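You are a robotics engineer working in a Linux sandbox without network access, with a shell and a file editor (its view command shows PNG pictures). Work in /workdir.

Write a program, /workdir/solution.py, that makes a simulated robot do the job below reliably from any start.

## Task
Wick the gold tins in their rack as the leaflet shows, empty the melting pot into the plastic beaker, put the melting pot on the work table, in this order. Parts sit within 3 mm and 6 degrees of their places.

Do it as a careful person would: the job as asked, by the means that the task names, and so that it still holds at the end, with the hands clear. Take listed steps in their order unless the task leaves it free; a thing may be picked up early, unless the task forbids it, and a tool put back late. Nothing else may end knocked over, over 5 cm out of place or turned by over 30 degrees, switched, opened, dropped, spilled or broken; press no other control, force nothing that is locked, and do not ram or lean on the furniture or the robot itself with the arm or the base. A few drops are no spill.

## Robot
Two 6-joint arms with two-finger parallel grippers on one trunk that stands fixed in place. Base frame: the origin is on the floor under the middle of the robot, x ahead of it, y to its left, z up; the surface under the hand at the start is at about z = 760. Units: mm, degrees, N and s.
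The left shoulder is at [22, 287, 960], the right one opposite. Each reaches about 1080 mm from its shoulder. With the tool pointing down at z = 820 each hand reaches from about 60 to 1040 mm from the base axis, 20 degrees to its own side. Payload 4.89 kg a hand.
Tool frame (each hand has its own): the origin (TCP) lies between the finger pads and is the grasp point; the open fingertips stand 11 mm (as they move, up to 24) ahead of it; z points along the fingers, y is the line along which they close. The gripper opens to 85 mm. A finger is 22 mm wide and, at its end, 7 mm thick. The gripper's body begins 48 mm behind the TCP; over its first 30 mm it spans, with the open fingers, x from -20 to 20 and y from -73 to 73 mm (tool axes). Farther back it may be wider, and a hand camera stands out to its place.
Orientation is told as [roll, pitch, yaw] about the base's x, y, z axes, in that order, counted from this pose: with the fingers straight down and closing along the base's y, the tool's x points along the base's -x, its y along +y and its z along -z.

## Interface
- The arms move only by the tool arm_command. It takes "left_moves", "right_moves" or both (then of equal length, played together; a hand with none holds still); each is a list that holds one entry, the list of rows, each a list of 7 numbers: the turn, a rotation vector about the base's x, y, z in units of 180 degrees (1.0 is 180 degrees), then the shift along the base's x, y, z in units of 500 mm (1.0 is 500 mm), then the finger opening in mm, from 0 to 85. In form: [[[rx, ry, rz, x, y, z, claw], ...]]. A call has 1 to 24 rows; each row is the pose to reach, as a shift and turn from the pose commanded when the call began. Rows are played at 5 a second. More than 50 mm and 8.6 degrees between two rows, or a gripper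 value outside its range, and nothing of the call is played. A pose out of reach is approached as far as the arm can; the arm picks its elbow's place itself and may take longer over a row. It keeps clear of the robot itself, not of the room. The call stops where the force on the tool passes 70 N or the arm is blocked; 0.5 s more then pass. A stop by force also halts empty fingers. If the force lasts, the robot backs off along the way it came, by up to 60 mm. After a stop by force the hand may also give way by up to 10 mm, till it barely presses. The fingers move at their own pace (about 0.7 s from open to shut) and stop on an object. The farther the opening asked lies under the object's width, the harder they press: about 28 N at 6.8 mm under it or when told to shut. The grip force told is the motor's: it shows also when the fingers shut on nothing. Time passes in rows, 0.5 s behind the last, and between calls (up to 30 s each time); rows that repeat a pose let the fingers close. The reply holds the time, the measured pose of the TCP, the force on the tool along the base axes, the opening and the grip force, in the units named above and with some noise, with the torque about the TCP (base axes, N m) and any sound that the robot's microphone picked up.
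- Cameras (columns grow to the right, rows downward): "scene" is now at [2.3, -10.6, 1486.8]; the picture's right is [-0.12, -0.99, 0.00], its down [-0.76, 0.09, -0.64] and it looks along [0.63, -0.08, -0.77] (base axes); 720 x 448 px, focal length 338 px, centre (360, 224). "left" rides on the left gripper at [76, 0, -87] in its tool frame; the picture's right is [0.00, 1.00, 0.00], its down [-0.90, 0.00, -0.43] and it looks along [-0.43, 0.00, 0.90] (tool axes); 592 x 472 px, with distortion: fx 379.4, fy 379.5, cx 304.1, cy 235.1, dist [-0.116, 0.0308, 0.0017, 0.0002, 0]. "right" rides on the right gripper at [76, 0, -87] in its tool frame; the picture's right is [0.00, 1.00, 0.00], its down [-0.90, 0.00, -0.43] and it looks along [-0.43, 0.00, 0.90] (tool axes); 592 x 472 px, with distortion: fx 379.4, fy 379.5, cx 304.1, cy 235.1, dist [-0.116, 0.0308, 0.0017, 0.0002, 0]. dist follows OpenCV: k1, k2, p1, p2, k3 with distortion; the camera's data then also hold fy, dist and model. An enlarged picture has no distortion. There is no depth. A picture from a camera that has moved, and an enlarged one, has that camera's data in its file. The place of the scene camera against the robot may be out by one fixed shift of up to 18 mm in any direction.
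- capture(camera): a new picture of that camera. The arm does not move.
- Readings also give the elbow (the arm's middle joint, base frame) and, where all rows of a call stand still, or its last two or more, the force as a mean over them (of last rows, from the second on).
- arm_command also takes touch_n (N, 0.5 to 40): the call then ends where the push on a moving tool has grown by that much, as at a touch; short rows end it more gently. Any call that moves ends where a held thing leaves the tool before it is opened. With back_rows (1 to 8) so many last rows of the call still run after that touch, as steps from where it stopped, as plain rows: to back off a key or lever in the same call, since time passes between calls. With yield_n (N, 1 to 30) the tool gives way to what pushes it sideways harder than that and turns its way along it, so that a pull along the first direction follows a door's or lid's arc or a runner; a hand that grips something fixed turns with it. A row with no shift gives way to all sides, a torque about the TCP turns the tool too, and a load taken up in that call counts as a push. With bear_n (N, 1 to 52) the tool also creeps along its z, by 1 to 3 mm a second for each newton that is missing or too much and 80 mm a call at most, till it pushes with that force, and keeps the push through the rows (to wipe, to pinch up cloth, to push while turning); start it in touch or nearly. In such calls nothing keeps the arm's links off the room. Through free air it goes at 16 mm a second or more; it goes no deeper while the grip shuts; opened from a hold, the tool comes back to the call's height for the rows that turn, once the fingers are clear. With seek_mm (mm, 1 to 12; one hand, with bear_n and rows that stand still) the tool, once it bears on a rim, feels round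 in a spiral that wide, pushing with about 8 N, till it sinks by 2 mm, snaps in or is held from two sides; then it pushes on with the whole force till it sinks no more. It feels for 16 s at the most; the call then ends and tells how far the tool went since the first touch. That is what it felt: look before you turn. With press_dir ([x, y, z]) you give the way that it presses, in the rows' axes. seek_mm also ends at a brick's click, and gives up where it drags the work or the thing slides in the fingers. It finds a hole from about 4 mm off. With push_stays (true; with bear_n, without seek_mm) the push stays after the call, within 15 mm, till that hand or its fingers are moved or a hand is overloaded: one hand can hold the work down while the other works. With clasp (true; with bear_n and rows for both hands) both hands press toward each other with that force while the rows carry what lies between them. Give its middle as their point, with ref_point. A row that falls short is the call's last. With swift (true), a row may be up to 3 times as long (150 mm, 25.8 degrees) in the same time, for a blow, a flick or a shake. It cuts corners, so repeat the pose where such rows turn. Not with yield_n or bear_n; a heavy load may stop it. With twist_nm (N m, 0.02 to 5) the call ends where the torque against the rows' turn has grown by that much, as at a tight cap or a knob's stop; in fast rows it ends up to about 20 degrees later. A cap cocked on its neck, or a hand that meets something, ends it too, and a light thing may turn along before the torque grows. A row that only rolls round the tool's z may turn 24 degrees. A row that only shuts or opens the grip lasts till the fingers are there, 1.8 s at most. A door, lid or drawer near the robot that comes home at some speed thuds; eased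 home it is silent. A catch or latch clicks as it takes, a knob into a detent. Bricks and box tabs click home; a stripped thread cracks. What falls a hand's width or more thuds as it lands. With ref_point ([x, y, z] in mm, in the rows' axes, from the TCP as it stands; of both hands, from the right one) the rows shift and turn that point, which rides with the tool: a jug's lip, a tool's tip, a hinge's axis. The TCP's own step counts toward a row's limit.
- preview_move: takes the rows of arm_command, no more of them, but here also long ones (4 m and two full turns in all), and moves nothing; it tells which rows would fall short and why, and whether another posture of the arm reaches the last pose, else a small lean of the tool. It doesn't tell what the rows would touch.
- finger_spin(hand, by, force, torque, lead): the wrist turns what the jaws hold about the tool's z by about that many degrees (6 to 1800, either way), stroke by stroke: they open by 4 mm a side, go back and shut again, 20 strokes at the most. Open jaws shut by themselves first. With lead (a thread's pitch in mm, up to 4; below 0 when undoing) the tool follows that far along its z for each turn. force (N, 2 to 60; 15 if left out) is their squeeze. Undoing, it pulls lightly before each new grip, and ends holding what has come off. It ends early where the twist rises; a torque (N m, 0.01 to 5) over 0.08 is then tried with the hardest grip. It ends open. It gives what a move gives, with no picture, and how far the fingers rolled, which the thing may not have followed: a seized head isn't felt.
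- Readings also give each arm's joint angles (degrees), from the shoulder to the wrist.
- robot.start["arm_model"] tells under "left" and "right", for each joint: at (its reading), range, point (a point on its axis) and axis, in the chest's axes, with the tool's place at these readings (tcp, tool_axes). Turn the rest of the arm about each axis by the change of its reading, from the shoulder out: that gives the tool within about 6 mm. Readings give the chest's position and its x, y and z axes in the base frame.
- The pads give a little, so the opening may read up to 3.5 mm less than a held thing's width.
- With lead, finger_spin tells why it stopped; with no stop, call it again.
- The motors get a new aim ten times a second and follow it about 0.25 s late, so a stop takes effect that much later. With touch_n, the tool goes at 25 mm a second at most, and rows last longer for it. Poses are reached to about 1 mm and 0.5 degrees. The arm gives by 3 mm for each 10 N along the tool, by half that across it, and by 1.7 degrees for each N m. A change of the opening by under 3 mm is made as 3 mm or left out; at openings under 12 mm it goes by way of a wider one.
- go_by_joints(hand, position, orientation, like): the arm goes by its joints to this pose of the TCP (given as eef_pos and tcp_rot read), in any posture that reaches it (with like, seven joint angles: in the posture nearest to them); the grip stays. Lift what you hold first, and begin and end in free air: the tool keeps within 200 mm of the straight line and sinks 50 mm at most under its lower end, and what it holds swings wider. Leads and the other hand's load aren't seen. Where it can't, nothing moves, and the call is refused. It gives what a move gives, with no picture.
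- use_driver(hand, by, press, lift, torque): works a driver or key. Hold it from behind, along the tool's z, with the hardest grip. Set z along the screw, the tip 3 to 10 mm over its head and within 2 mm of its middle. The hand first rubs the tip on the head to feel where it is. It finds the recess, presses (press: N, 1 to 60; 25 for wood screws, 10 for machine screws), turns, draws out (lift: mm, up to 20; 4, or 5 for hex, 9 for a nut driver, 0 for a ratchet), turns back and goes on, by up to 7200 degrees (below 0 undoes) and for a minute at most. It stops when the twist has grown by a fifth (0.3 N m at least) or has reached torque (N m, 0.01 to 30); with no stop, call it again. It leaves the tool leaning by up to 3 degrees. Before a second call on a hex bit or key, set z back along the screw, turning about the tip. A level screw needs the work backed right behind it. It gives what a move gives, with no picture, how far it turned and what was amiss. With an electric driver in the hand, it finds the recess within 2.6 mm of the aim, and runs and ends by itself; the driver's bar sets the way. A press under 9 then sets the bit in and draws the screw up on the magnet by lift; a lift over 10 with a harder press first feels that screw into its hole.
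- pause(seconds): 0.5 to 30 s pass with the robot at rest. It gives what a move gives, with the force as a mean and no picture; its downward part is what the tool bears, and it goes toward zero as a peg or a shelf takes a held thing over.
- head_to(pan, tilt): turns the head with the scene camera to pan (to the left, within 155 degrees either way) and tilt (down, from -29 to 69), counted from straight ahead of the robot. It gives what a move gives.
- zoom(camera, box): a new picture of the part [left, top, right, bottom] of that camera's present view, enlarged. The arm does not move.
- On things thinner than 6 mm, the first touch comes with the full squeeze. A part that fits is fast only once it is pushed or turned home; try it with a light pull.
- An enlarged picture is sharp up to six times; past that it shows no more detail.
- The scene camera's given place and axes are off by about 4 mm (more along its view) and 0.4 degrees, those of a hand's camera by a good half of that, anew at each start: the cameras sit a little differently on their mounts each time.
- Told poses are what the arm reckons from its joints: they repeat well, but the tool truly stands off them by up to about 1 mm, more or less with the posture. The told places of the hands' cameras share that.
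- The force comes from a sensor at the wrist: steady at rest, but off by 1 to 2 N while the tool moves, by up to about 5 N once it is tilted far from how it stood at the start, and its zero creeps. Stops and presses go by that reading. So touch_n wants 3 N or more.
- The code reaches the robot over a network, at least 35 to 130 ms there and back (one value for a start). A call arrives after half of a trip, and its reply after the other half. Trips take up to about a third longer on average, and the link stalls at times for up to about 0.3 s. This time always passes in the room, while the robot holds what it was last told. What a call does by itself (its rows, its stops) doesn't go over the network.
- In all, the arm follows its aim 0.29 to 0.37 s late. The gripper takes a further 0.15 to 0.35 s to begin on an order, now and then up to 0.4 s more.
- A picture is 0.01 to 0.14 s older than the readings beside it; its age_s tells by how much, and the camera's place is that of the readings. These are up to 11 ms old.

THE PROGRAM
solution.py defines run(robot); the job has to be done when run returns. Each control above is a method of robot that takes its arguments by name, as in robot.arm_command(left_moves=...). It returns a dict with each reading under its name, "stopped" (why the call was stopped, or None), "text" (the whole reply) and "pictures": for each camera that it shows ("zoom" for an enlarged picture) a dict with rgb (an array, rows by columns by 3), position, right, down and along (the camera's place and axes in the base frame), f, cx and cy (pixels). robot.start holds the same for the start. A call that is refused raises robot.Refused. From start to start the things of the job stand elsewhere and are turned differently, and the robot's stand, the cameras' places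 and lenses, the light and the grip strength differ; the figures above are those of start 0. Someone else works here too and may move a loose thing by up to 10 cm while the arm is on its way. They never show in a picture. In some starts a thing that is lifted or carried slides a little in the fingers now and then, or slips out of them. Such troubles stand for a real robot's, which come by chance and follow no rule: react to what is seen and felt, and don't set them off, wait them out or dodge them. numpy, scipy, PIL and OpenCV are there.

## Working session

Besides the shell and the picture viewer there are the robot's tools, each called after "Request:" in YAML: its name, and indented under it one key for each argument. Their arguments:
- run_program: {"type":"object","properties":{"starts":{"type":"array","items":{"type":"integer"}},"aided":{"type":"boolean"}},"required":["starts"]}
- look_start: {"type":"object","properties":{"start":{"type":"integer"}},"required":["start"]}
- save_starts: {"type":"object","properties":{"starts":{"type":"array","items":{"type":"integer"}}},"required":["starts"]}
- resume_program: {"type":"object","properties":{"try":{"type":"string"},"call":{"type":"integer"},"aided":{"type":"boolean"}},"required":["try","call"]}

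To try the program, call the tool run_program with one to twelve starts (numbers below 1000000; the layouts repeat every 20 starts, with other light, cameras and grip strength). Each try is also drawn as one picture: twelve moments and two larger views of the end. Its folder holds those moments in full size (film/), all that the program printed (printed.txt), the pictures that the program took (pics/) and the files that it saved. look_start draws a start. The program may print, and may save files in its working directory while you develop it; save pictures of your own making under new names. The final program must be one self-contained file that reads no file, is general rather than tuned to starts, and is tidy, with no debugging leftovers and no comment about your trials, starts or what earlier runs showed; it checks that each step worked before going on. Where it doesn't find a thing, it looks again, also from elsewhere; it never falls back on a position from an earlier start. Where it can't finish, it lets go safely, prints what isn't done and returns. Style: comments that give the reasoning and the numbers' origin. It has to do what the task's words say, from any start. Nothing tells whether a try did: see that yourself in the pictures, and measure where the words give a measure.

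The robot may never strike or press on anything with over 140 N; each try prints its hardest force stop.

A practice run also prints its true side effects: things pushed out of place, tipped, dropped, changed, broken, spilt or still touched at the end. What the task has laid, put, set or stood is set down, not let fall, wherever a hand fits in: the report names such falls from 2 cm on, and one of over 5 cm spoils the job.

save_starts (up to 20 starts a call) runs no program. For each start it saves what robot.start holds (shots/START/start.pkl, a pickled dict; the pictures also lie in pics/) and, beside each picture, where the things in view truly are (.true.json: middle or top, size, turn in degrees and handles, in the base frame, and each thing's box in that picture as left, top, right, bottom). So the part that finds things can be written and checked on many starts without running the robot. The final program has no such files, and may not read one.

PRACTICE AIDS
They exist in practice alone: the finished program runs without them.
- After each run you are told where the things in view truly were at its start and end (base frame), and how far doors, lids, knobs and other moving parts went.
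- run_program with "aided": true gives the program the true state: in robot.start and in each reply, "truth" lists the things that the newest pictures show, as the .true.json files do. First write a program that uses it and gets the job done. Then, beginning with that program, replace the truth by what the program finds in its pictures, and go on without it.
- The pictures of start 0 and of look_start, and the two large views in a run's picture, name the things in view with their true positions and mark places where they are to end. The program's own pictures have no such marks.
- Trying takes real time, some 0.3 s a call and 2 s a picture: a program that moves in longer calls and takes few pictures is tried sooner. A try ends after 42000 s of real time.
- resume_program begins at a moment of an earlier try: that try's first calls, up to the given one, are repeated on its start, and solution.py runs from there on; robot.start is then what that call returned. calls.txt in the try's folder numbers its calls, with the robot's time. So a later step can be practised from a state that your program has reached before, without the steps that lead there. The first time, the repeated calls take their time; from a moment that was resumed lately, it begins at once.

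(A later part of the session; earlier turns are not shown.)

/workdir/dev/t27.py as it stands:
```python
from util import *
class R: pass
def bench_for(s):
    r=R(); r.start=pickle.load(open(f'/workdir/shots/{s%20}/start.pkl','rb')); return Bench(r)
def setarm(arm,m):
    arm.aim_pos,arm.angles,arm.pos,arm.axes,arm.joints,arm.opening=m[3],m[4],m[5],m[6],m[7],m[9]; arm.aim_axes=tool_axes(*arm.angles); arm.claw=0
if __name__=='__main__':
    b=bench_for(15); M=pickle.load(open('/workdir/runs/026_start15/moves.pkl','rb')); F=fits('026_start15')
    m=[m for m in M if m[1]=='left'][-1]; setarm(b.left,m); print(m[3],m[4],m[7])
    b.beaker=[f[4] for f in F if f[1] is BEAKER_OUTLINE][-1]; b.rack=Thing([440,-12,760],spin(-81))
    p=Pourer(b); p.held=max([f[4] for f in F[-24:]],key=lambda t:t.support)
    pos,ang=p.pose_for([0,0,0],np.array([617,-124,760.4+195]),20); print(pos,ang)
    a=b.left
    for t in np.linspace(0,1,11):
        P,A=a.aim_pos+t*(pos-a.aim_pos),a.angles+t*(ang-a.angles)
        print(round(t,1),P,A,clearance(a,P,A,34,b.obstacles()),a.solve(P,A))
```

```bash
cd /workdir; wc -l src/*.py; cat src/g_pouring.py
```

```text
   287 src/a_base.py
   329 src/b_vision.py
   370 src/c_things.py
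    84 src/d_room.py
   323 src/e_job.py
   324 src/f_wicking.py
   335 src/g_pouring.py
  2052 total
# ---------------------------------------------------------------- emptying the pot

# The handle is two wires, between which the pot can swing in the fingers. Gripped near the bowl with the tool
# leaning this much, the handle's end comes up against the gripper's body, which stops the swing.
HANDLE_GRIP, HANDLE_LEAN, PAD_MIDDLE = 107.0, 63.0, 4.5
FULL_ROLL = 88.0  # the bowl's wall is level at about 75 degrees; past 90 the handle would swing free
DIP = 18.0  # a hand this much steeper clears the rack's pins, while the pot's hook stays 30 mm over the table
CARRY_LEVEL = 195.0  # of the pot's rim over the table: its bottom then clears the beaker by 30 mm


def swung(pot, degrees):
    """The held pot, in the tool's frame, with its bowl swung up about the pads."""
    pads, swing = np.array([0, 0, PAD_MIDDLE]), turn([0, 1, 0], degrees)
    return Thing(pads + swing @ (pot.pos - pads), swing @ pot.axes)


def yellow(view, point, half):
    """log(green / blue) within half mm of a point in a picture."""
    steps = np.linspace(-half, half, 13) * pixels_per_mm(view, point)
    return float(np.median(sample(hues(view), view.project(point) + np.dstack(np.meshgrid(steps, steps)))[..., 1]))


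class Pourer:
    """The left hand handles the pot, while the right hand's camera keeps an eye on the beaker."""

    def __init__(self, bench):
        self.bench, self.arm = bench, bench.left
        self.held = None  # the pot in the tool's frame
        self.origin = None  # where it stood
        self.dry = None  # how yellow the empty beaker looks
        self.spots = []  # bare places for the pot, with the room round each

    def pour(self):
        self.look_round()
        self.persist(self.empty)

    def put_away(self):
        self.persist(self.set_down)

    def persist(self, step):
        """Does a step with the pot in the hand, taking the pot anew if it slips or doesn't sit well."""
        bench, arm = self.bench, self.arm
        for attempt in range(3):
            try:
                if self.held is None:
                    self.take()
                return step()
            except Lost as lost:
                print("  lost", lost)
                if self.held is not None and self.holds():
                    self.give_up()
                place = bench.pot.pos if self.held is None else self.held.carried_by(arm.pos, arm.axes).pos
                self.held, arm.claw = None, 55.0
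                arm.move(arm.pos + HOVER * UP, step=10.0)
                bench.find_pot([], place)
        raise Trouble("the melting pot doesn't stay in the fingers")

    def look_round(self):
        """Finds room for the pot, and the beaker anew, before the pot is in the hand."""
        bench, arm = self.bench, self.arm
        middle = np.r_[(bench.rack.pos + bench.store[BAR])[:2] / 2 + [120, 0], bench.table[arm]]
        views = []
        for shift in ((0, 0, 0), (0, 150, 0), (60, 300, 0)):
            views += bench.views_of(arm, middle + shift, [(380, -50, 22), (400, -10, 12), (380, 25, 22)])
            grid = Grid(middle + [0, 100, 0], (220, 320), 1.5)
            room = bare_cloth(views, grid, bench.table[arm]) if views else np.zeros(grid.xy.shape[:2])
            spots = best_places(grid, room[None], [0], bench.table[arm], 15, 25)
            self.spots = [spot for spot in spots if spot.support > POT_FOOT + 8]
            if self.spots:
                break
        else:
            raise Trouble("there is no bare place on the table for the pot")
        print("  spots", [(s.pos[:2].round(), round(s.support)) for s in self.spots[:4]])
        bench.park(arm)
        self.watch_beaker()
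        self.dry = self.beaker_yellow()

    def watch_beaker(self):
        """Leaves the right hand looking at the beaker, which may have been moved by up to 10 cm."""
        bench = self.bench
        if not bench.measure_beaker(bench.right, bench.beaker):
            bench.find_beaker(bench.right, [], bench.beaker.pos, 110)

    def beaker_stays(self):
        beaker = self.bench.beaker
        view = self.bench.right.look(beaker.pos - 30 * UP, 75)
        seen = fit(beaker_outline, beaker, [view], (2, 2, 0, 0, 0, 0), (2.5, 1.2), 0.015)
        print("  stays", beaker_shows(seen, view), seen.pos - beaker.pos)
        return beaker_shows(seen, view) > BEAKER_SHOWS and apart(seen.pos, beaker.pos) < 3

    def beaker_yellow(self):
        beaker = self.bench.beaker
        return yellow(self.bench.right.look(beaker.pos - 30 * UP, 75), beaker.at([0, 0, 8 - BEAKER_HEIGHT]), 18)

    def grasp_pose(self, pot):
        angles = (pot.yaw + 180, HANDLE_LEAN, 0)
        return pot.at([-HANDLE_GRIP, 0, HANDLE_LEVEL]) - PAD_MIDDLE * tool_axes(*angles)[:, 2], angles

    def holds(self):
        return 28 < self.arm.opening < 40  # across both wires

    def take(self):
        bench, arm = self.bench, self.arm
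        if not arm.flipped:
            arm.flip(arm.pos, (180, 50, 0))
        for attempt in range(4):
            arm.claw = 55.0
            pos, angles = self.grasp_pose(bench.pot)
            bench.travel(arm, pos + HOVER * UP, angles)
            pot = fit(POT_OUTLINE, bench.pot, [arm.look()], (3, 3, 0, 0, 0, 2), (5, 2.5, 1.2))
            if pot.support > 0.45:
                pos, angles = self.grasp_pose(pot)
                bench.pot = pot
                if not (arm.move(pos + 25 * UP, angles, step=10.0, touch_n=8.0) or arm.move(pos, step=4.0, touch_n=3.0)):
                    arm.grip(0)
                    print("  pot grip", arm.opening, arm.squeeze, arm.pos - pos, pot.support)
                    if self.holds():
                        self.held, self.origin, bench.pot = pot.seen_from(arm.pos, arm.axes), pot, None
                        arm.move(pos + 12 * UP, step=2.0)
                        arm.move(pos + (bench.table[arm] + CARRY_LEVEL - pot.pos[2]) * UP, step=6.0)
                        return self.measure_held()
                    arm.grip(55)
                arm.move(pos + HOVER * UP, step=10.0)
            bench.find_pot([], bench.pot.pos)
        raise Trouble("the melting pot can't be gripped")

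    def measure_held(self):
        """The pot sags in the fingers by a few degrees, and may slide. Returns the picture, in the tool's frame."""
        view = self.arm.look().in_hand()
        best = Thing(self.held.pos)
        for slide, sag in itertools.product((0, 6, 12), (0, 3, -3, 6, 9, 12, 16, 20)):
            guess = swung(Thing(self.held.at([slide, 0, 0]), self.held.axes), -sag)
            best = max(best, fit(POT_RIM, guess, [view], (3, 1, 3, 1, 3, 0), (4, 2, 1.2)), key=lambda pot: pot.support)
            if best.support > 0.78:
                break
        print("  pot held", best.pos.round(1), tool_angles(best.axes.T, 180).round(1), best.support, self.arm.opening)
        if best.support < 0.48 or not self.holds():
            raise Lost("the melting pot isn't in the hand as it should be")
        self.held = best
        return view

    def wax_left(self):
        """The far half of the bowl's floor is in view. Its yellow is 0.6 under wax, 0.1 for bare steel."""
        view = self.measure_held()
        return yellow(view, self.held.at([24, 0, 4 - POT_DEPTH]), 12) > 0.35

    def pose_for(self, point, place, yaw, roll=0.0):
        """The tool's pose that has this point of the pot at a place, with the handle level, pointing
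        away from the yaw, and the pot rolled about it to the right."""
        angles = (yaw + 180, tool_angles(self.held.axes.T, 180)[1], -roll)
        return place - tool_axes(*angles) @ self.held.at(point), angles

    def carry(self, pos, angles):
        """Slowly, so that the wax doesn't slop."""
        self.bench.travel(self.arm, pos, angles, step=12.0, turn_step=2.5)

    def within_reach(self, poses, margin=20.0):
        """With a margin towards the robot and to both sides, as the pot may yet slide in the fingers."""
        return all(self.arm.reaches([(pos + margin * np.array(way), angles) for pos, angles in poses])
                   for way in ((0, 0, 0), (-1, -0.7, 0), (-1, 0.7, 0)))

    def pour_pose(self, yaw, roll):
        """The pot pours to its right, where the right camera sees past it. The lip stays 10 mm short of the
        beaker's middle, as the stream arches, and sinks as the bowl's bottom swings clear of the beaker."""
        lip = self.bench.beaker.pos + spin(yaw) @ [0, 10, np.interp(roll, [0, 40, 60, 80], [80, 45, 28, 22])]
        return self.pose_for([0, -POT_LIP, 0], lip, yaw, roll)

    def plan_pour(self, failed):
        """The yaw nearest to the pot's own at which the whole pour has room."""
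        obstacles = self.bench.obstacles(self.bench.beaker)
        for yaw in sorted(set(range(-70, 41, 10)) - failed, key=lambda yaw: abs(yaw - self.origin.yaw)):
            poses = [self.pour_pose(yaw, roll) for roll in np.linspace(0, FULL_ROLL, 24)]
            if min(clearance(self.arm, *pose, 40, obstacles) for pose in poses[::4] + poses[-1:]) > 10 and self.within_reach(poses):
                print("  pour plan", yaw, self.origin.yaw)
                return yaw
        raise Trouble("there is no room to pour")

    def roll(self, yaw, last, step):
        """Rolls the pot on or back, by so many degrees a row."""
        first = -self.arm.angles[2]
        rolls = np.linspace(first, last, int(abs(last - first) / step) + 2)[1:]
        stopped = self.arm.follow([self.pour_pose(yaw, roll) for roll in rolls])
        if stopped:
            raise (NoWay if stopped == FELL_SHORT else Trouble)(f"the pour was stopped: {stopped}")

    def tip(self, yaw):
        """One pour. The beaker may be moved meanwhile, so it is looked at until just before the wax runs, at
        about 40 degrees. False if it was no longer there."""
        if not self.beaker_stays():
            return False
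        self.bench.travel(self.arm, *self.pour_pose(yaw, 0), step=6.0, turn_step=2.0)
        self.roll(yaw, 20, 2.0)
        there = self.beaker_stays()
        if there:
            self.roll(yaw, FULL_ROLL, 0.7)
            self.bench.robot.pause(seconds=5)  # for the last drops
        self.roll(yaw, 0, 3.0 if there else 2.0)
        return there

    def level(self):
        """Levels the pot about its lip, and raises it to where it is carried."""
        lip = self.held.carried_by(self.arm.aim_pos, self.arm.aim_axes).at([0, -POT_LIP, 0])
        lip[2] = self.bench.table[self.arm] + CARRY_LEVEL
        self.arm.move(*self.pose_for([0, -POT_LIP, 0], lip, self.arm.angles[0] - 180), step=6.0, turn_step=2.5)

    def empty(self):
        arm, failed = self.arm, set()
        aside = arm.aim_pos, arm.angles
        for attempt in range(6):
            yaw = self.plan_pour(failed)
            pos, angles = self.pour_pose(yaw, 0)
            try:
                self.carry(np.r_[pos[:2], aside[0][2]], angles)
                self.measure_held()
                there = self.tip(yaw)
            except NoWay:
                failed.add(yaw)
                self.level()
                continue
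            self.level()
            if not there:
                self.carry(*aside)
                self.watch_beaker()
            elif not self.wax_left():
                rise = self.beaker_yellow() - self.dry  # about 0.14, seen through the beaker's wall
                print("  wax rise", rise, self.dry)
                if rise < 0.04:
                    raise Trouble("the melting pot is empty, but no wax shows in the beaker")
                return
        raise Trouble("the wax couldn't be got into the beaker")

    def landing_pose(self, place, dip, lift, flat):
        """The tool's pose with the far edge of the pot's foot this high over its place. With the hand dipped,
        that edge lands first; as the hand sinks on, the pot swings in the pads until it stands flat."""
        angles = (place.yaw + 180, tool_angles(self.held.axes.T, 180)[1] - dip, 0)
        edge = [POT_FOOT, 0, -POT_DEPTH]
        return place.at(edge) + lift * UP - tool_axes(*angles) @ swung(self.held, dip * flat).at(edge), angles

    def landings(self):
        """Places for the pot, each with the hand's dip and its way down and up again; the roomiest first."""
        obstacles, plans = self.bench.obstacles(), []
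        nearest = KDTree(obstacles[:, :3])
        for spot, yaw in itertools.product(self.spots, np.arange(-80, 61, 10)):
            place = Thing(spot.pos + POT_DEPTH * UP, spin(yaw))
            distances, which = nearest.query(pot_balls(place)[:, :3])
            pot_gap = (distances - obstacles[which, 3]).min()
            for dip in (0, DIP) if pot_gap > 6 else ():
                way = [self.landing_pose(place, dip, lift, lift < 0) for lift in (130, 90, 50, 10, -4)]
                gap = min(pot_gap, clearance(self.arm, *way[-1], 55, obstacles))
                if gap > 4 and clearance(self.arm, *way[0], 55, obstacles) > 4:
                    way += [(way[-1][0] + lift * UP, way[-1][1]) for lift in (HOVER / 2, HOVER)]
                    plans.append((1.5 * min(gap, 18) + min(spot.support, 68) - 0.05 * abs(yaw) - 0.3 * dip, place, dip, way))
        print("  plans", len(plans), [(round(p[0]), p[1].pos[:2].round().tolist(), round(p[1].yaw), p[2]) for p in sorted(plans, key=lambda plan: -plan[0])[:3]])
        return [plan[1:] for plan in sorted(plans, key=lambda plan: -plan[0])]

    def set_down(self):
        bench, arm, taken = self.bench, self.arm, []
        bench.park(bench.right)
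        for margin, (place, dip, way) in itertools.product((20.0, 0.0), self.landings()):
            if all(apart(place.pos, other.pos) > 25 for other in taken) and self.within_reach(way, margin):
                with contextlib.suppress(NoWay):
                    print("  set plan", margin, place.pos, place.yaw, dip)
                    self.carry_over(place)
                    self.measure_held()
                    if self.lower(place, dip):
                        break
                    taken.append(place)
                    self.level()
        else:
            raise Trouble("there is no room to set the pot down")
        self.let_go(place)
        bench.pot = fit(POT_OUTLINE, place, [arm.look()], (5, 5, 1, 3, 3, 3), (5, 2.5, 1.2))
        print("  pot stands", bench.pot.support, bench.pot.tilt)
        if bench.pot.support < 0.4 or bench.pot.tilt > 4:
            raise Trouble("the melting pot doesn't seem to stand flat on the table")

    def carry_over(self, place):
        self.carry(*self.pose_for([0, 0, 0], np.r_[place.pos[:2], self.bench.table[self.arm] + CARRY_LEVEL], place.yaw))

    def lower(self, place, dip=0.0):
        """Lowers the pot until something bears its weight (2.5 N when empty). False if that is too high up."""
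        arm = self.arm
        if arm.move(*self.landing_pose(place, dip, 14, False), step=10.0, turn_step=2.5, touch_n=8.0):
            return False
        borne = arm.weigh() + 1.5
        if arm.move(*self.landing_pose(place, dip, 6, False), step=1.5, touch_n=3.0) or arm.weigh() > borne:
            return False
        for lift in (0, -3, -6, -9):
            pos, angles = self.landing_pose(place, dip, lift, True)
            touched = arm.move(pos, angles, step=1.5, touch_n=7.0)
            w = arm.weigh()
            print("  lower", lift, bool(touched), round(w - borne + 1.5, 1), arm.pos, arm.force)
            if touched or w > borne:
                break
        return arm.pos[2] < pos[2] + 4

    def let_go(self, place):
        self.arm.grip(55)
        self.held, self.bench.pot = None, place
        self.arm.move(self.arm.pos + HOVER * UP, step=8.0)

    def give_up(self):
        """Levels the pot and stands it back where it was."""
        self.level()
        self.carry_over(self.origin)
        self.lower(self.origin)
        self.let_go(self.origin)


# ---------------------------------------------------------------- the whole job

def run(robot):
    bench = Bench(robot)
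    tins, wicks, bars = Placer(bench, bench.left, TIN), Placer(bench, bench.right, WICK), Placer(bench, bench.right, BAR)
    pourer = Pourer(bench)
    steps = [("seating the tins", lambda: seat_tins(bench, tins)),
             ("standing the wicks and laying the bars", lambda: thread_wicks(bench, wicks, bars)),
             ("emptying the melting pot", pourer.pour),
             ("putting the melting pot on the table", pourer.put_away)]
    for number, (_, step) in enumerate(steps):
        try:
            step()
        except (Trouble, robot.Refused) as trouble:
            print(f"Stopped, as {trouble}. Not done: {', '.join(name for name, _ in steps[number:])}.")
            break
    else:
        print("The tins are wicked, the wax is in the beaker and the melting pot stands on the table.")
    for arm in (bench.right, bench.left):
        try:
            for hand in (tins, wicks, bars, pourer):
                if hand.arm is arm and hand.held is not None:
                    hand.give_up()
            bench.park(arm)
        except (Trouble, robot.Refused) as trouble:
            print(f"The {arm.name} hand couldn't be cleared away, as {trouble}.")
```

```bash
cd /workdir; cat dev/t42.py dev/t46.py
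```

```text
from t27 import *
import sys,re
def setup(run):
    s=int(run.split('start')[1]); b=bench_for(s); M=pickle.load(open(f'/workdir/runs/{run}/moves.pkl','rb')); F=fits(run)
    m=[m for m in M if m[1]=='left' and m[0]=='level'][0]; setarm(b.left,m); b.left.flipped=True
    raw=pickle.load(open(f'/workdir/runs/{run}/fits.pkl','rb'))
    b.beaker=[f[4] for f,r in zip(F,raw) if r[1]=='beaker_outline'][-1]
    b.rack=max([f[4] for f,r in zip(F,raw) if r[1]=='?' ][-60:],key=lambda t:t.support)
    for k in (TIN,WICK,BAR): b.placed[k]={q:Thing(q) for q in k.seats}
    p=Pourer(b); p.held=[f[4] for f,r in zip(F,raw) if r[1]=='POT_RIM' and f[4].support>.6][-1]
    return b,p
if __name__=='__main__':
    b,p=setup('030_start106'); print(b.rack.pos,b.rack.yaw,b.beaker.pos)
    for spot in [(602,-224),(617,-222),(587,-230),(632,-219)]:
        out=[]
        for yaw in range(-90,61,10):
            pos,ang=p.pose_for([0,0,-POT_DEPTH],np.r_[spot,760.],yaw); j=b.left.solve(pos,ang)
            g=[clearance(b.left,*p.pose_for([0,0,-POT_DEPTH],np.r_[spot,760.+l],yaw),55,b.obstacles()) for l in (132,8,0,-12)]
            out.append((yaw,np.round(g).tolist(),None if j is None else j.round().astype(int).tolist()))
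        print(spot)
        if spot==(602,-224): print(*out,sep='\n')
        else: print([(o[0],min(o[1])) for o in out])
from t42 import *
import time
for run,spots in (('030_start106',[(602,-224,68),(617,-222,64),(587,-230,63)]),('030_start103',[(656,-115,55),(563,-282,55),(590,-135,60)]),('030_start112',[(498,-215,59),(489,-144,59)])):
    b,p=setup(run); p.spots=[Thing([x,y,760],None,r) for x,y,r in spots]; t0=time.time()
    L=p.landings(); print(time.time()-t0,[(l[0].pos[:2].round().tolist(),round(l[0].yaw),l[1]) for l in L[:8]])
pl=L[0][0]
for lift,flat in((0,False),(0,True)):
    pos,ang=p.landing_pose(pl,18,lift,flat); w=swung(p.held,18*flat).carried_by(pos,tool_axes(*ang)); print(pos,ang,w.pos,w.tilt,w.axes[:,0],pl.pos)
# the yellow of the pot floor, old against new
for run in('030_start105','030_start106','030_start112','030_start117'):
    F=fits(run); raw=pickle.load(open(f'/workdir/runs/{run}/fits.pkl','rb'))
    print(run,[round(yellow(f[2][0],f[4].at([24,0,4-POT_DEPTH]),12),2) for f,r in zip(F,raw) if r[1]=='POT_RIM' and f[4].support>.7])
```

```bash
cd /workdir; cat src/a_base.py src/d_room.py
```

```text
import contextlib
import copy
import dataclasses
import itertools

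import cv2
import numpy as np
from scipy import ndimage
from scipy.optimize import least_squares
from scipy.spatial import KDTree
from scipy.spatial.transform import Rotation

UP = np.array([0.0, 0.0, 1.0])
TOOL_DOWN = np.diag([-1.0, 1.0, -1.0])  # the tool's axes at roll = pitch = yaw = 0
MOUNT = np.array([75.7, 0.0, -87.1])  # a hand's camera in the tool's frame: the task's figure, refined
FLIPPED = (0, 0, 0, 110, 0, -90, 0)  # joint angles of a posture with the wrist turned over
FELL_SHORT = "it fell short of its aim"


class Trouble(Exception):
    """A step that can't be finished; the text says what is amiss."""


class Lost(Trouble):
    """A thing isn't where it should be: at its place, in the fingers or on its seat."""


class NoWay(Trouble):
    """A pose that an arm can't get to."""


def turn(axis, degrees):
    return Rotation.from_rotvec(np.radians(degrees) * np.asarray(axis, float)).as_matrix()


def spin(degrees):
    return turn(UP, degrees)


def wrap(degrees, period=360.0):
    return (degrees + period / 2) % period - period / 2


def unit(v):
    return v / (np.linalg.norm(v, axis=-1, keepdims=True) + 1e-12)


def heading(v):
    return float(np.degrees(np.arctan2(v[1], v[0])))


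def apart(a, b):
    """Distance as seen from above."""
    return np.linalg.norm(np.asarray(a)[..., :2] - np.asarray(b)[..., :2], axis=-1)


def tool_axes(yaw, lean=0.0, roll=0.0):
    """The tool's axes. It leans about its closing line; a positive lean raises the camera."""
    return spin(yaw) @ turn([1, 0, 0], roll) @ turn([0, 1, 0], lean) @ TOOL_DOWN


def tool_angles(axes, near_yaw):
    yaw, roll, lean = Rotation.from_matrix(axes @ TOOL_DOWN).as_euler("ZXY", degrees=True)
    return np.array([near_yaw + wrap(yaw - near_yaw), lean, roll])


def fingertip(opening):
    """How far the fingertips stand ahead of the TCP (measured by touching the table)."""
    return float(np.interp(opening, [0, 20, 36, 44, 60, 85], [24, 24.3, 22.9, 22, 19, 10.8]))


class View:
    """One picture with its camera."""

    def __init__(self, picture):
        self.rgb = picture.get("rgb")
        self.eye = np.array(picture["position"], float)
        u, _, vt = np.linalg.svd(np.array([picture[k] for k in ("right", "down", "along")], float).T)
        self.axes = u @ vt
        self.f = np.array([picture["f"], picture.get("fy", picture["f"])], float)
        # The told centre counts from a pixel's corner, OpenCV from its middle.
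        self.centre = np.array([picture["cx"], picture["cy"]], float) - 0.5
        self.dist = np.array(picture.get("dist", np.zeros(5)), float)
        self.size = np.array(self.rgb.shape[1::-1])
        self.tcp = self.tool = self.opening = None  # set for a hand's camera
        self.cache = {}

    def corrected(self, error):
        """The view with its camera shifted (mm) and turned (degrees) in the camera's own axes."""
        view = copy.copy(self)
        view.eye = self.eye + self.axes @ error[:3]
        view.axes = self.axes @ Rotation.from_rotvec(np.radians(error[3:6])).as_matrix()
        return view

    def in_hand(self):
        """The view of a hand's camera, told in the tool's frame."""
        view = copy.copy(self)
        view.eye, view.axes = (self.eye - self.tcp) @ self.tool, self.tool.T @ self.axes
        view.tcp, view.tool = np.zeros(3), np.eye(3)
        return view

    def depth(self, points):
        return (np.asarray(points, float) - self.eye) @ self.axes[:, 2]

    def project(self, points):
        q = (np.asarray(points, float) - self.eye) @ self.axes
        z = np.maximum(q[..., 2], 1e-3)
        # Clipped, as the lens polynomial would fold far points back into the picture.
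        x, y = np.clip(q[..., 0] / z, -3, 3), np.clip(q[..., 1] / z, -3, 3)
        k1, k2, p1, p2, k3 = self.dist
        r = np.minimum(x * x + y * y, 2.0)
        gain = 1 + r * (k1 + r * (k2 + r * k3))
        bent = [x * gain + 2 * p1 * x * y + p2 * (r + 2 * x * x), y * gain + p1 * (r + 2 * y * y) + 2 * p2 * x * y]
        return np.stack(bent, -1) * self.f + self.centre

    def rays(self, pixels):
        matrix = np.array([[self.f[0], 0, self.centre[0]], [0, self.f[1], self.centre[1]], [0, 0, 1]])
        flat = cv2.undistortPointsIter(np.array(pixels, float).reshape(-1, 1, 2), matrix, self.dist, None, None,
                                       (cv2.TERM_CRITERIA_COUNT, 12, 0)).reshape(-1, 2)
        return unit(np.c_[flat, np.ones(len(flat))] @ self.axes.T)

    def on_level(self, pixels, z):
        rays = self.rays(pixels)
        return self.eye + rays * ((z - self.eye[2]) / np.minimum(rays[:, 2], -1e-3))[:, None]


class Arm:
    """One arm with its gripper and camera. A pose is a TCP position and (yaw, lean, roll)."""

    def __init__(self, robot, name):
        self.robot, self.name = robot, name
        self.model = robot.start["arm_model"][name]
        self.chest = np.array(robot.start["chest position"], float)
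        self.shoulder = self.chest + self.model["point"][0]
        self.read(robot.start)
        self.aim_pos, self.aim_axes = self.pos, self.axes  # rows count from the pose last commanded
        self.angles = np.array([robot.start[name + "_tcp_rot"][2], 0.0, 0.0])
        self.claw, self.flipped = 85.0, False
        self.lens = View(robot.start["pictures"][name])
        # The camera's told place stands off the told TCP by a shift that doesn't turn with the tool.
        self.told_shift = self.lens.eye - self.pos - self.axes @ MOUNT
        self.mount_axes = self.axes.T @ self.lens.axes
        self.camera_error = np.zeros(6)

    def read(self, reply):
        self.pos = np.array(reply[self.name + "_eef_pos"], float)
        self.axes = Rotation.from_euler("xyz", reply[self.name + "_tcp_rot"], degrees=True).as_matrix() @ TOOL_DOWN
        self.joints = np.array(reply[self.name + "_joint angles"], float)
        self.opening = reply[self.name + "_opening"]
        self.squeeze = reply[self.name + "_grip_force"]
        self.force = np.array(reply[self.name + "_contact_force"], float)

    def rows_for(self, poses):
        return {self.name + "_moves": [[
            np.r_[Rotation.from_matrix(tool_axes(*angles) @ self.aim_axes.T).as_rotvec() / np.pi,
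                  (pos - self.aim_pos) / 500, self.claw].tolist() for pos, angles in poses]]}

    def reaches(self, poses):
        """Whether the arm could go through these poses, 24 at most, without meeting the robot itself."""
        return "fall short" not in self.robot.preview_move(**self.rows_for(poses))["text"]

    def follow(self, poses, **options):
        """Plays the poses, one a row. Returns why the arm stopped early, or None."""
        for first in range(0, len(poses), 24):
            part = poses[first:first + 24]
            reply = self.robot.arm_command(**self.rows_for(part), **options)
            self.read(reply)
            pos, angles = part[-1]
            askew = np.degrees(Rotation.from_matrix(tool_axes(*angles) @ self.axes.T).magnitude())
            if reply["stopped"] or np.linalg.norm(self.pos - pos) > 6 or askew > 6:
                off = [np.linalg.norm(p - self.pos) + 100 * np.linalg.norm(tool_axes(*a) - self.axes) for p, a in part]
                self.aim_pos, self.aim_axes = self.pos, self.axes
                self.angles = np.array(part[int(np.argmin(off))][1], float)
                if "left the tool" in (reply["stopped"] or ""):
                    raise Lost(f"the {self.name} hand lost its load")
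                return reply["stopped"] or FELL_SHORT
            self.aim_pos, self.aim_axes, self.angles = np.array(pos, float), tool_axes(*angles), np.array(angles, float)
        return None

    def line_to(self, pos, angles, step, turn_step):
        """Rows for a straight move that eases in and out; the steps are those at its fastest."""
        pos, angles = np.array(pos, float), np.array(angles, float)
        steps = max(np.linalg.norm(pos - self.aim_pos) / step, np.abs(angles - self.angles).sum() / turn_step)
        count = int(np.ceil(steps)) + (3 if steps > 2 else 1)
        pace = np.minimum(np.minimum(np.arange(1, count + 1), np.arange(count, 0, -1)) / 2.5, 1)
        return [(self.aim_pos + t * (pos - self.aim_pos), self.angles + t * (angles - self.angles))
                for t in np.cumsum(pace) / pace.sum()]

    def move(self, pos, angles=None, step=40.0, turn_step=7.0, **options):
        rows = self.line_to(pos, self.angles if angles is None else angles, step, turn_step)
        return self.follow(rows + rows[-1:], **options)  # the last row twice, to be at rest for a picture

    def sink(self, point, place, heights, most_tilt):
        """Brings a point of the tool down over a place, through these heights above it. The arm shifts in
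        whole millimetres and turns in half degrees, so a slight tilt about the TCP makes up the last fraction."""
        upright, tilt = self.aim_axes, np.zeros(2)
        for height in heights:
            lever = self.axes @ point
            per_degree = np.radians(-lever[2])
            miss = place + height * UP - self.pos - lever
            miss[:2] += per_degree * tilt
            shift = np.where(np.abs(miss) > 0.65, miss.round(), 0)
            tilt = np.clip(np.round(2 * (miss - shift)[:2] / per_degree) / 2, -most_tilt, most_tilt)
            stopped = self.move(self.aim_pos + shift, tool_angles(turn([tilt[1], -tilt[0], 0], 1) @ upright, self.angles[0]), touch_n=4.0)
            if stopped:
                return stopped
        return None

    def grip(self, opening):
        """Six rows: the fingers begin up to 0.75 s late and need up to 0.7 s."""
        self.claw = float(opening)
        return self.follow([(self.aim_pos, self.angles)] * 6)

    def weigh(self):
        """The upward force on the resting tool."""
        self.read(self.robot.pause(seconds=0.8))
        return self.force[2]

    def flip(self, pos, angles):
        """Turns the wrist over on the way to a pose, so that the hand can point ahead with its camera on top."""
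        joints = self.solve(pos, angles, FLIPPED)
        if joints is None:
            raise Trouble(f"the {self.name} arm can't turn its wrist over")
        rot = Rotation.from_matrix(tool_axes(*angles) @ TOOL_DOWN).as_euler("xyz", degrees=True)
        reply = self.robot.go_by_joints(hand=self.name, position=np.array(pos, float).tolist(), orientation=rot.tolist(),
                                        like=joints.tolist())
        self.read(reply)
        if reply["stopped"]:
            raise Trouble(f"the {self.name} arm was stopped while turning its wrist over")
        self.aim_pos, self.aim_axes, self.angles = self.pos, self.axes, np.array(angles, float)
        self.flipped = True

    def camera_at(self, target, distance, yaw, slant):
        """The pose that points the camera at a target, slant degrees off straight down towards the yaw."""
        own_slant = np.degrees(np.arccos(self.mount_axes[2, 2]))
        angles = (yaw + 180, own_slant + slant, 0.0) if self.flipped else (yaw, own_slant - slant, 0.0)
        axes = tool_axes(*angles)
        return np.asarray(target) - distance * axes @ self.mount_axes[:, 2] - axes @ MOUNT, angles

    def look(self, around=None, margin=0.0):
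        """A picture: all of the view, or enlarged to the given points with a margin (mm)."""
        if around is None:
            view = View(self.robot.capture(camera=self.name)["pictures"][self.name])
        else:
            lens = copy.copy(self.lens)
            lens.eye, lens.axes = self.pos + self.axes @ MOUNT, self.axes @ self.mount_axes
            around = np.reshape(around, (-1, 3))
            pixels = lens.project(around)
            pad = margin * lens.f[0] / max(lens.depth(around).min(), 50)
            low, high = np.maximum(pixels.min(0) - pad, 0), np.minimum(pixels.max(0) + pad, lens.size)
            half = lens.size * np.clip(((high - low) / lens.size).max(), 1 / 6, 0.95) / 2  # sharp up to six times
            middle = np.clip((low + high) / 2, half, lens.size - half)
            box = np.r_[middle - half, middle + half].round().tolist()
            view = View(self.robot.zoom(camera=self.name, box=box)["pictures"]["zoom"])
        view.eye -= self.told_shift
        view.tool = view.axes @ self.mount_axes.T
        view.tcp = view.eye - view.tool @ MOUNT
        view.opening = self.opening
        return view.corrected(self.camera_error)

    def links(self, joints):
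        """TCP, tool axes and each joint's axis and point at these joint angles."""
        rot, shift, axes, points = np.eye(3), self.chest, [], []
        for axis, point, change in zip(np.array(self.model["axis"]), np.array(self.model["point"]),
                                       joints - self.model["at"]):
            axes.append(rot @ axis)
            points.append(rot @ point + shift)
            step = turn(axis, change)
            rot, shift = rot @ step, shift + rot @ (point - step @ point)
        return rot @ self.model["tcp"] + shift, rot @ np.array(self.model["tool_axes"]).T, np.array(axes), np.array(points)

    def solve(self, pos, angles, near=None):
        """Joint angles for a pose, in the present posture or that of near; None if the arm can't."""
        joints, wanted = np.array(self.joints if near is None else near, float), tool_axes(*angles)
        if near is None:  # the wrist has to unwind the long way where the yaw asks for it
            joints[6] += (angles[0] - self.angles[0]) * np.sign(self.links(joints)[2][6, 2])
        for _ in range(40):
            tcp, tool, axes, points = self.links(joints)
            miss = np.r_[(pos - tcp) / 300, Rotation.from_matrix(wanted @ tool.T).as_rotvec()]
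            if np.abs(miss).max() < 2e-3:
                low, high = np.array(self.model["range"]).T
                inside = (joints > low + 4) & (joints < high - 4) | (low == high)
                return joints if inside.all() and abs(joints[3]) > 30 else None  # a stretched elbow follows badly
            jacobian = np.vstack([np.cross(axes, tcp - points).T / 300, axes.T])
            change = np.linalg.solve(jacobian.T @ jacobian + 1e-3 * np.eye(7), jacobian.T @ miss)
            joints += np.degrees(change * min(1, 0.5 / np.abs(change).max()))
        return None
# ---------------------------------------------------------------- keeping clear
# An obstacle is an array of balls (x, y, z, radius). Big or tippy things get a margin in their radius.

HAND_BOXES = [((-53, -39, -200), (39, 39, -80)), ((38, -17, -126), (102, 17, -80))]  # the gripper's base; the camera


def balls(thing, outlines, radius):
    points = thing.at(np.vstack(outlines)[:, :3])
    return np.c_[points, np.full(len(points), radius)]


def leaflet_balls(leaflet):
    """A tent 420 mm long: the board up to its top, 265 mm high, and the strut behind it."""
    return balls(leaflet, [stroke((foot, y, 0), (156, y, 268), 26) for foot in (0, 193) for y in np.arange(0, -421, -15)], 14)


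def beaker_balls(beaker):
    return balls(beaker, [ring(0, 0, -z, BEAKER_RADIUS + 7 * (z == 0), 30) for z in range(0, 90, 10)], 10)


def pot_balls(pot, radius=10):
    """The bowl with its spouts, the handle, and the hook across from it."""
    return balls(pot, [ring(0, 0, -z, r, 48) for z, r in ((0, 73), (15, 60), (30, 56), (45, 52), (56, 42))]
                 + [HANDLE, ring(11 - HANDLE_END, 0, 0, 11, 8), stroke((70, 0, 0), (100, 0, -10), 4)], radius)


def rack_balls(rack):
    pins = [balls(rack, [stroke(pin + low * UP, pin + high * UP, 6) for pin in PINS], radius)
            for low, high, radius in ((RACK_TOP, PIN_SHOULDER - 3, 6.5), (PIN_SHOULDER, PIN_TOP, 3))]
    # The block is taken 6 mm low, or the fingers' small gap over it would hide their gap to the pins.
    return np.vstack(pins + [balls(rack, [stroke((x, -60, RACK_TOP - 6), (x, 60, RACK_TOP - 6), 20) for x in np.linspace(-86, 86, 29)], 0)])


def clearance(arm, pos, angles, opening, obstacles, load=None, near=None):
    """The least gap (mm) that the hand, its load (a box in the tool's frame), the wrist and the forearm have
    to the obstacles and the boards on the table. Minus infinity where the arm can't take the pose."""
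    joints = arm.solve(pos, angles, near)
    if joints is None:
        return -np.inf
    axes = tool_axes(*angles)
    corners = np.array([corner for box in HAND_BOXES for corner in itertools.product(*zip(*box))])
    gaps = [min(100.0, pos[2] + (corners @ axes[2]).min() - TABLE - BOARD_TOP)]
    close = obstacles[np.linalg.norm(obstacles[:, :3] - pos, axis=1) < 300]
    if len(close):
        local = (close[:, :3] - pos) @ axes
        for low, high in finger_boxes(opening) + HAND_BOXES + ([] if load is None else [load]):
            gaps.append((np.linalg.norm(local - np.clip(local, low, high), axis=1) - close[:, 3]).min())
    # The links are tubes of 42 mm radius; the wrist's last two axes cross 242 mm behind the TCP.
    elbow, forearm, wrist = arm.links(joints)[3][3:6]
    cross = pos - 242 * axes[:, 2]
    tubes = [(elbow, forearm), (forearm - 0.2 * (wrist - forearm), wrist), (wrist - 0.15 * (cross - wrist), cross),
             (cross - 20 * axes[:, 2], cross + 60 * axes[:, 2])]
    gaps.append(np.array(tubes)[..., 2].min() - 42 - TABLE - BOARD_TOP)
    for start, end in tubes if len(obstacles) else []:
        share = np.clip((obstacles[:, :3] - start) @ (end - start) / ((end - start) ** 2).sum(), 0, 1)
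        gaps.append((np.linalg.norm(obstacles[:, :3] - start - np.outer(share, end - start), axis=1) - obstacles[:, 3]).min() - 42)
    return float(min(gaps))


def route(arm, pos, angles, obstacles, load=None):
    """The stops of a clear way to a pose: straight if it can be, else over a higher level, turning on
    the way, first or last. None if there is no such way."""
    start, begin = arm.aim_pos, arm.angles
    pos, angles = np.array(pos, float), np.array(angles, float)
    opening = max(arm.opening, arm.claw)

    def gap(at, turned):
        return clearance(arm, at, turned, opening, obstacles, load)

    def clear(stops):
        for (a, from_angles), (b, to_angles) in zip([(start, begin)] + stops, stops):
            count = int(np.linalg.norm(b - a) / 20 + np.abs(to_angles - from_angles).sum() / 10) + 2
            if any(gap(a + t * (b - a), from_angles + t * (to_angles - from_angles)) < wanted
                   for t in np.linspace(0, 1, count)[1:]):
                return False
        return True

    wanted = max(min(8.0, gap(start, begin) - 1, gap(pos, angles) - 1), -8.0)
    ways = [[(pos, angles)], [(start, angles), (pos, angles)], [(pos, begin), (pos, angles)]]
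    for level in max(start[2], pos[2]) + np.array([0, 40, 100, 200]):
        above_start, above_end = np.r_[start[:2], level], np.r_[pos[:2], level]
        ways += [[(above_start, begin)] + middle + [(above_end, angles), (pos, angles)]
                 for middle in ([], [(above_start, angles)], [(above_end, begin)])]
    return next(filter(clear, ways), None)
```

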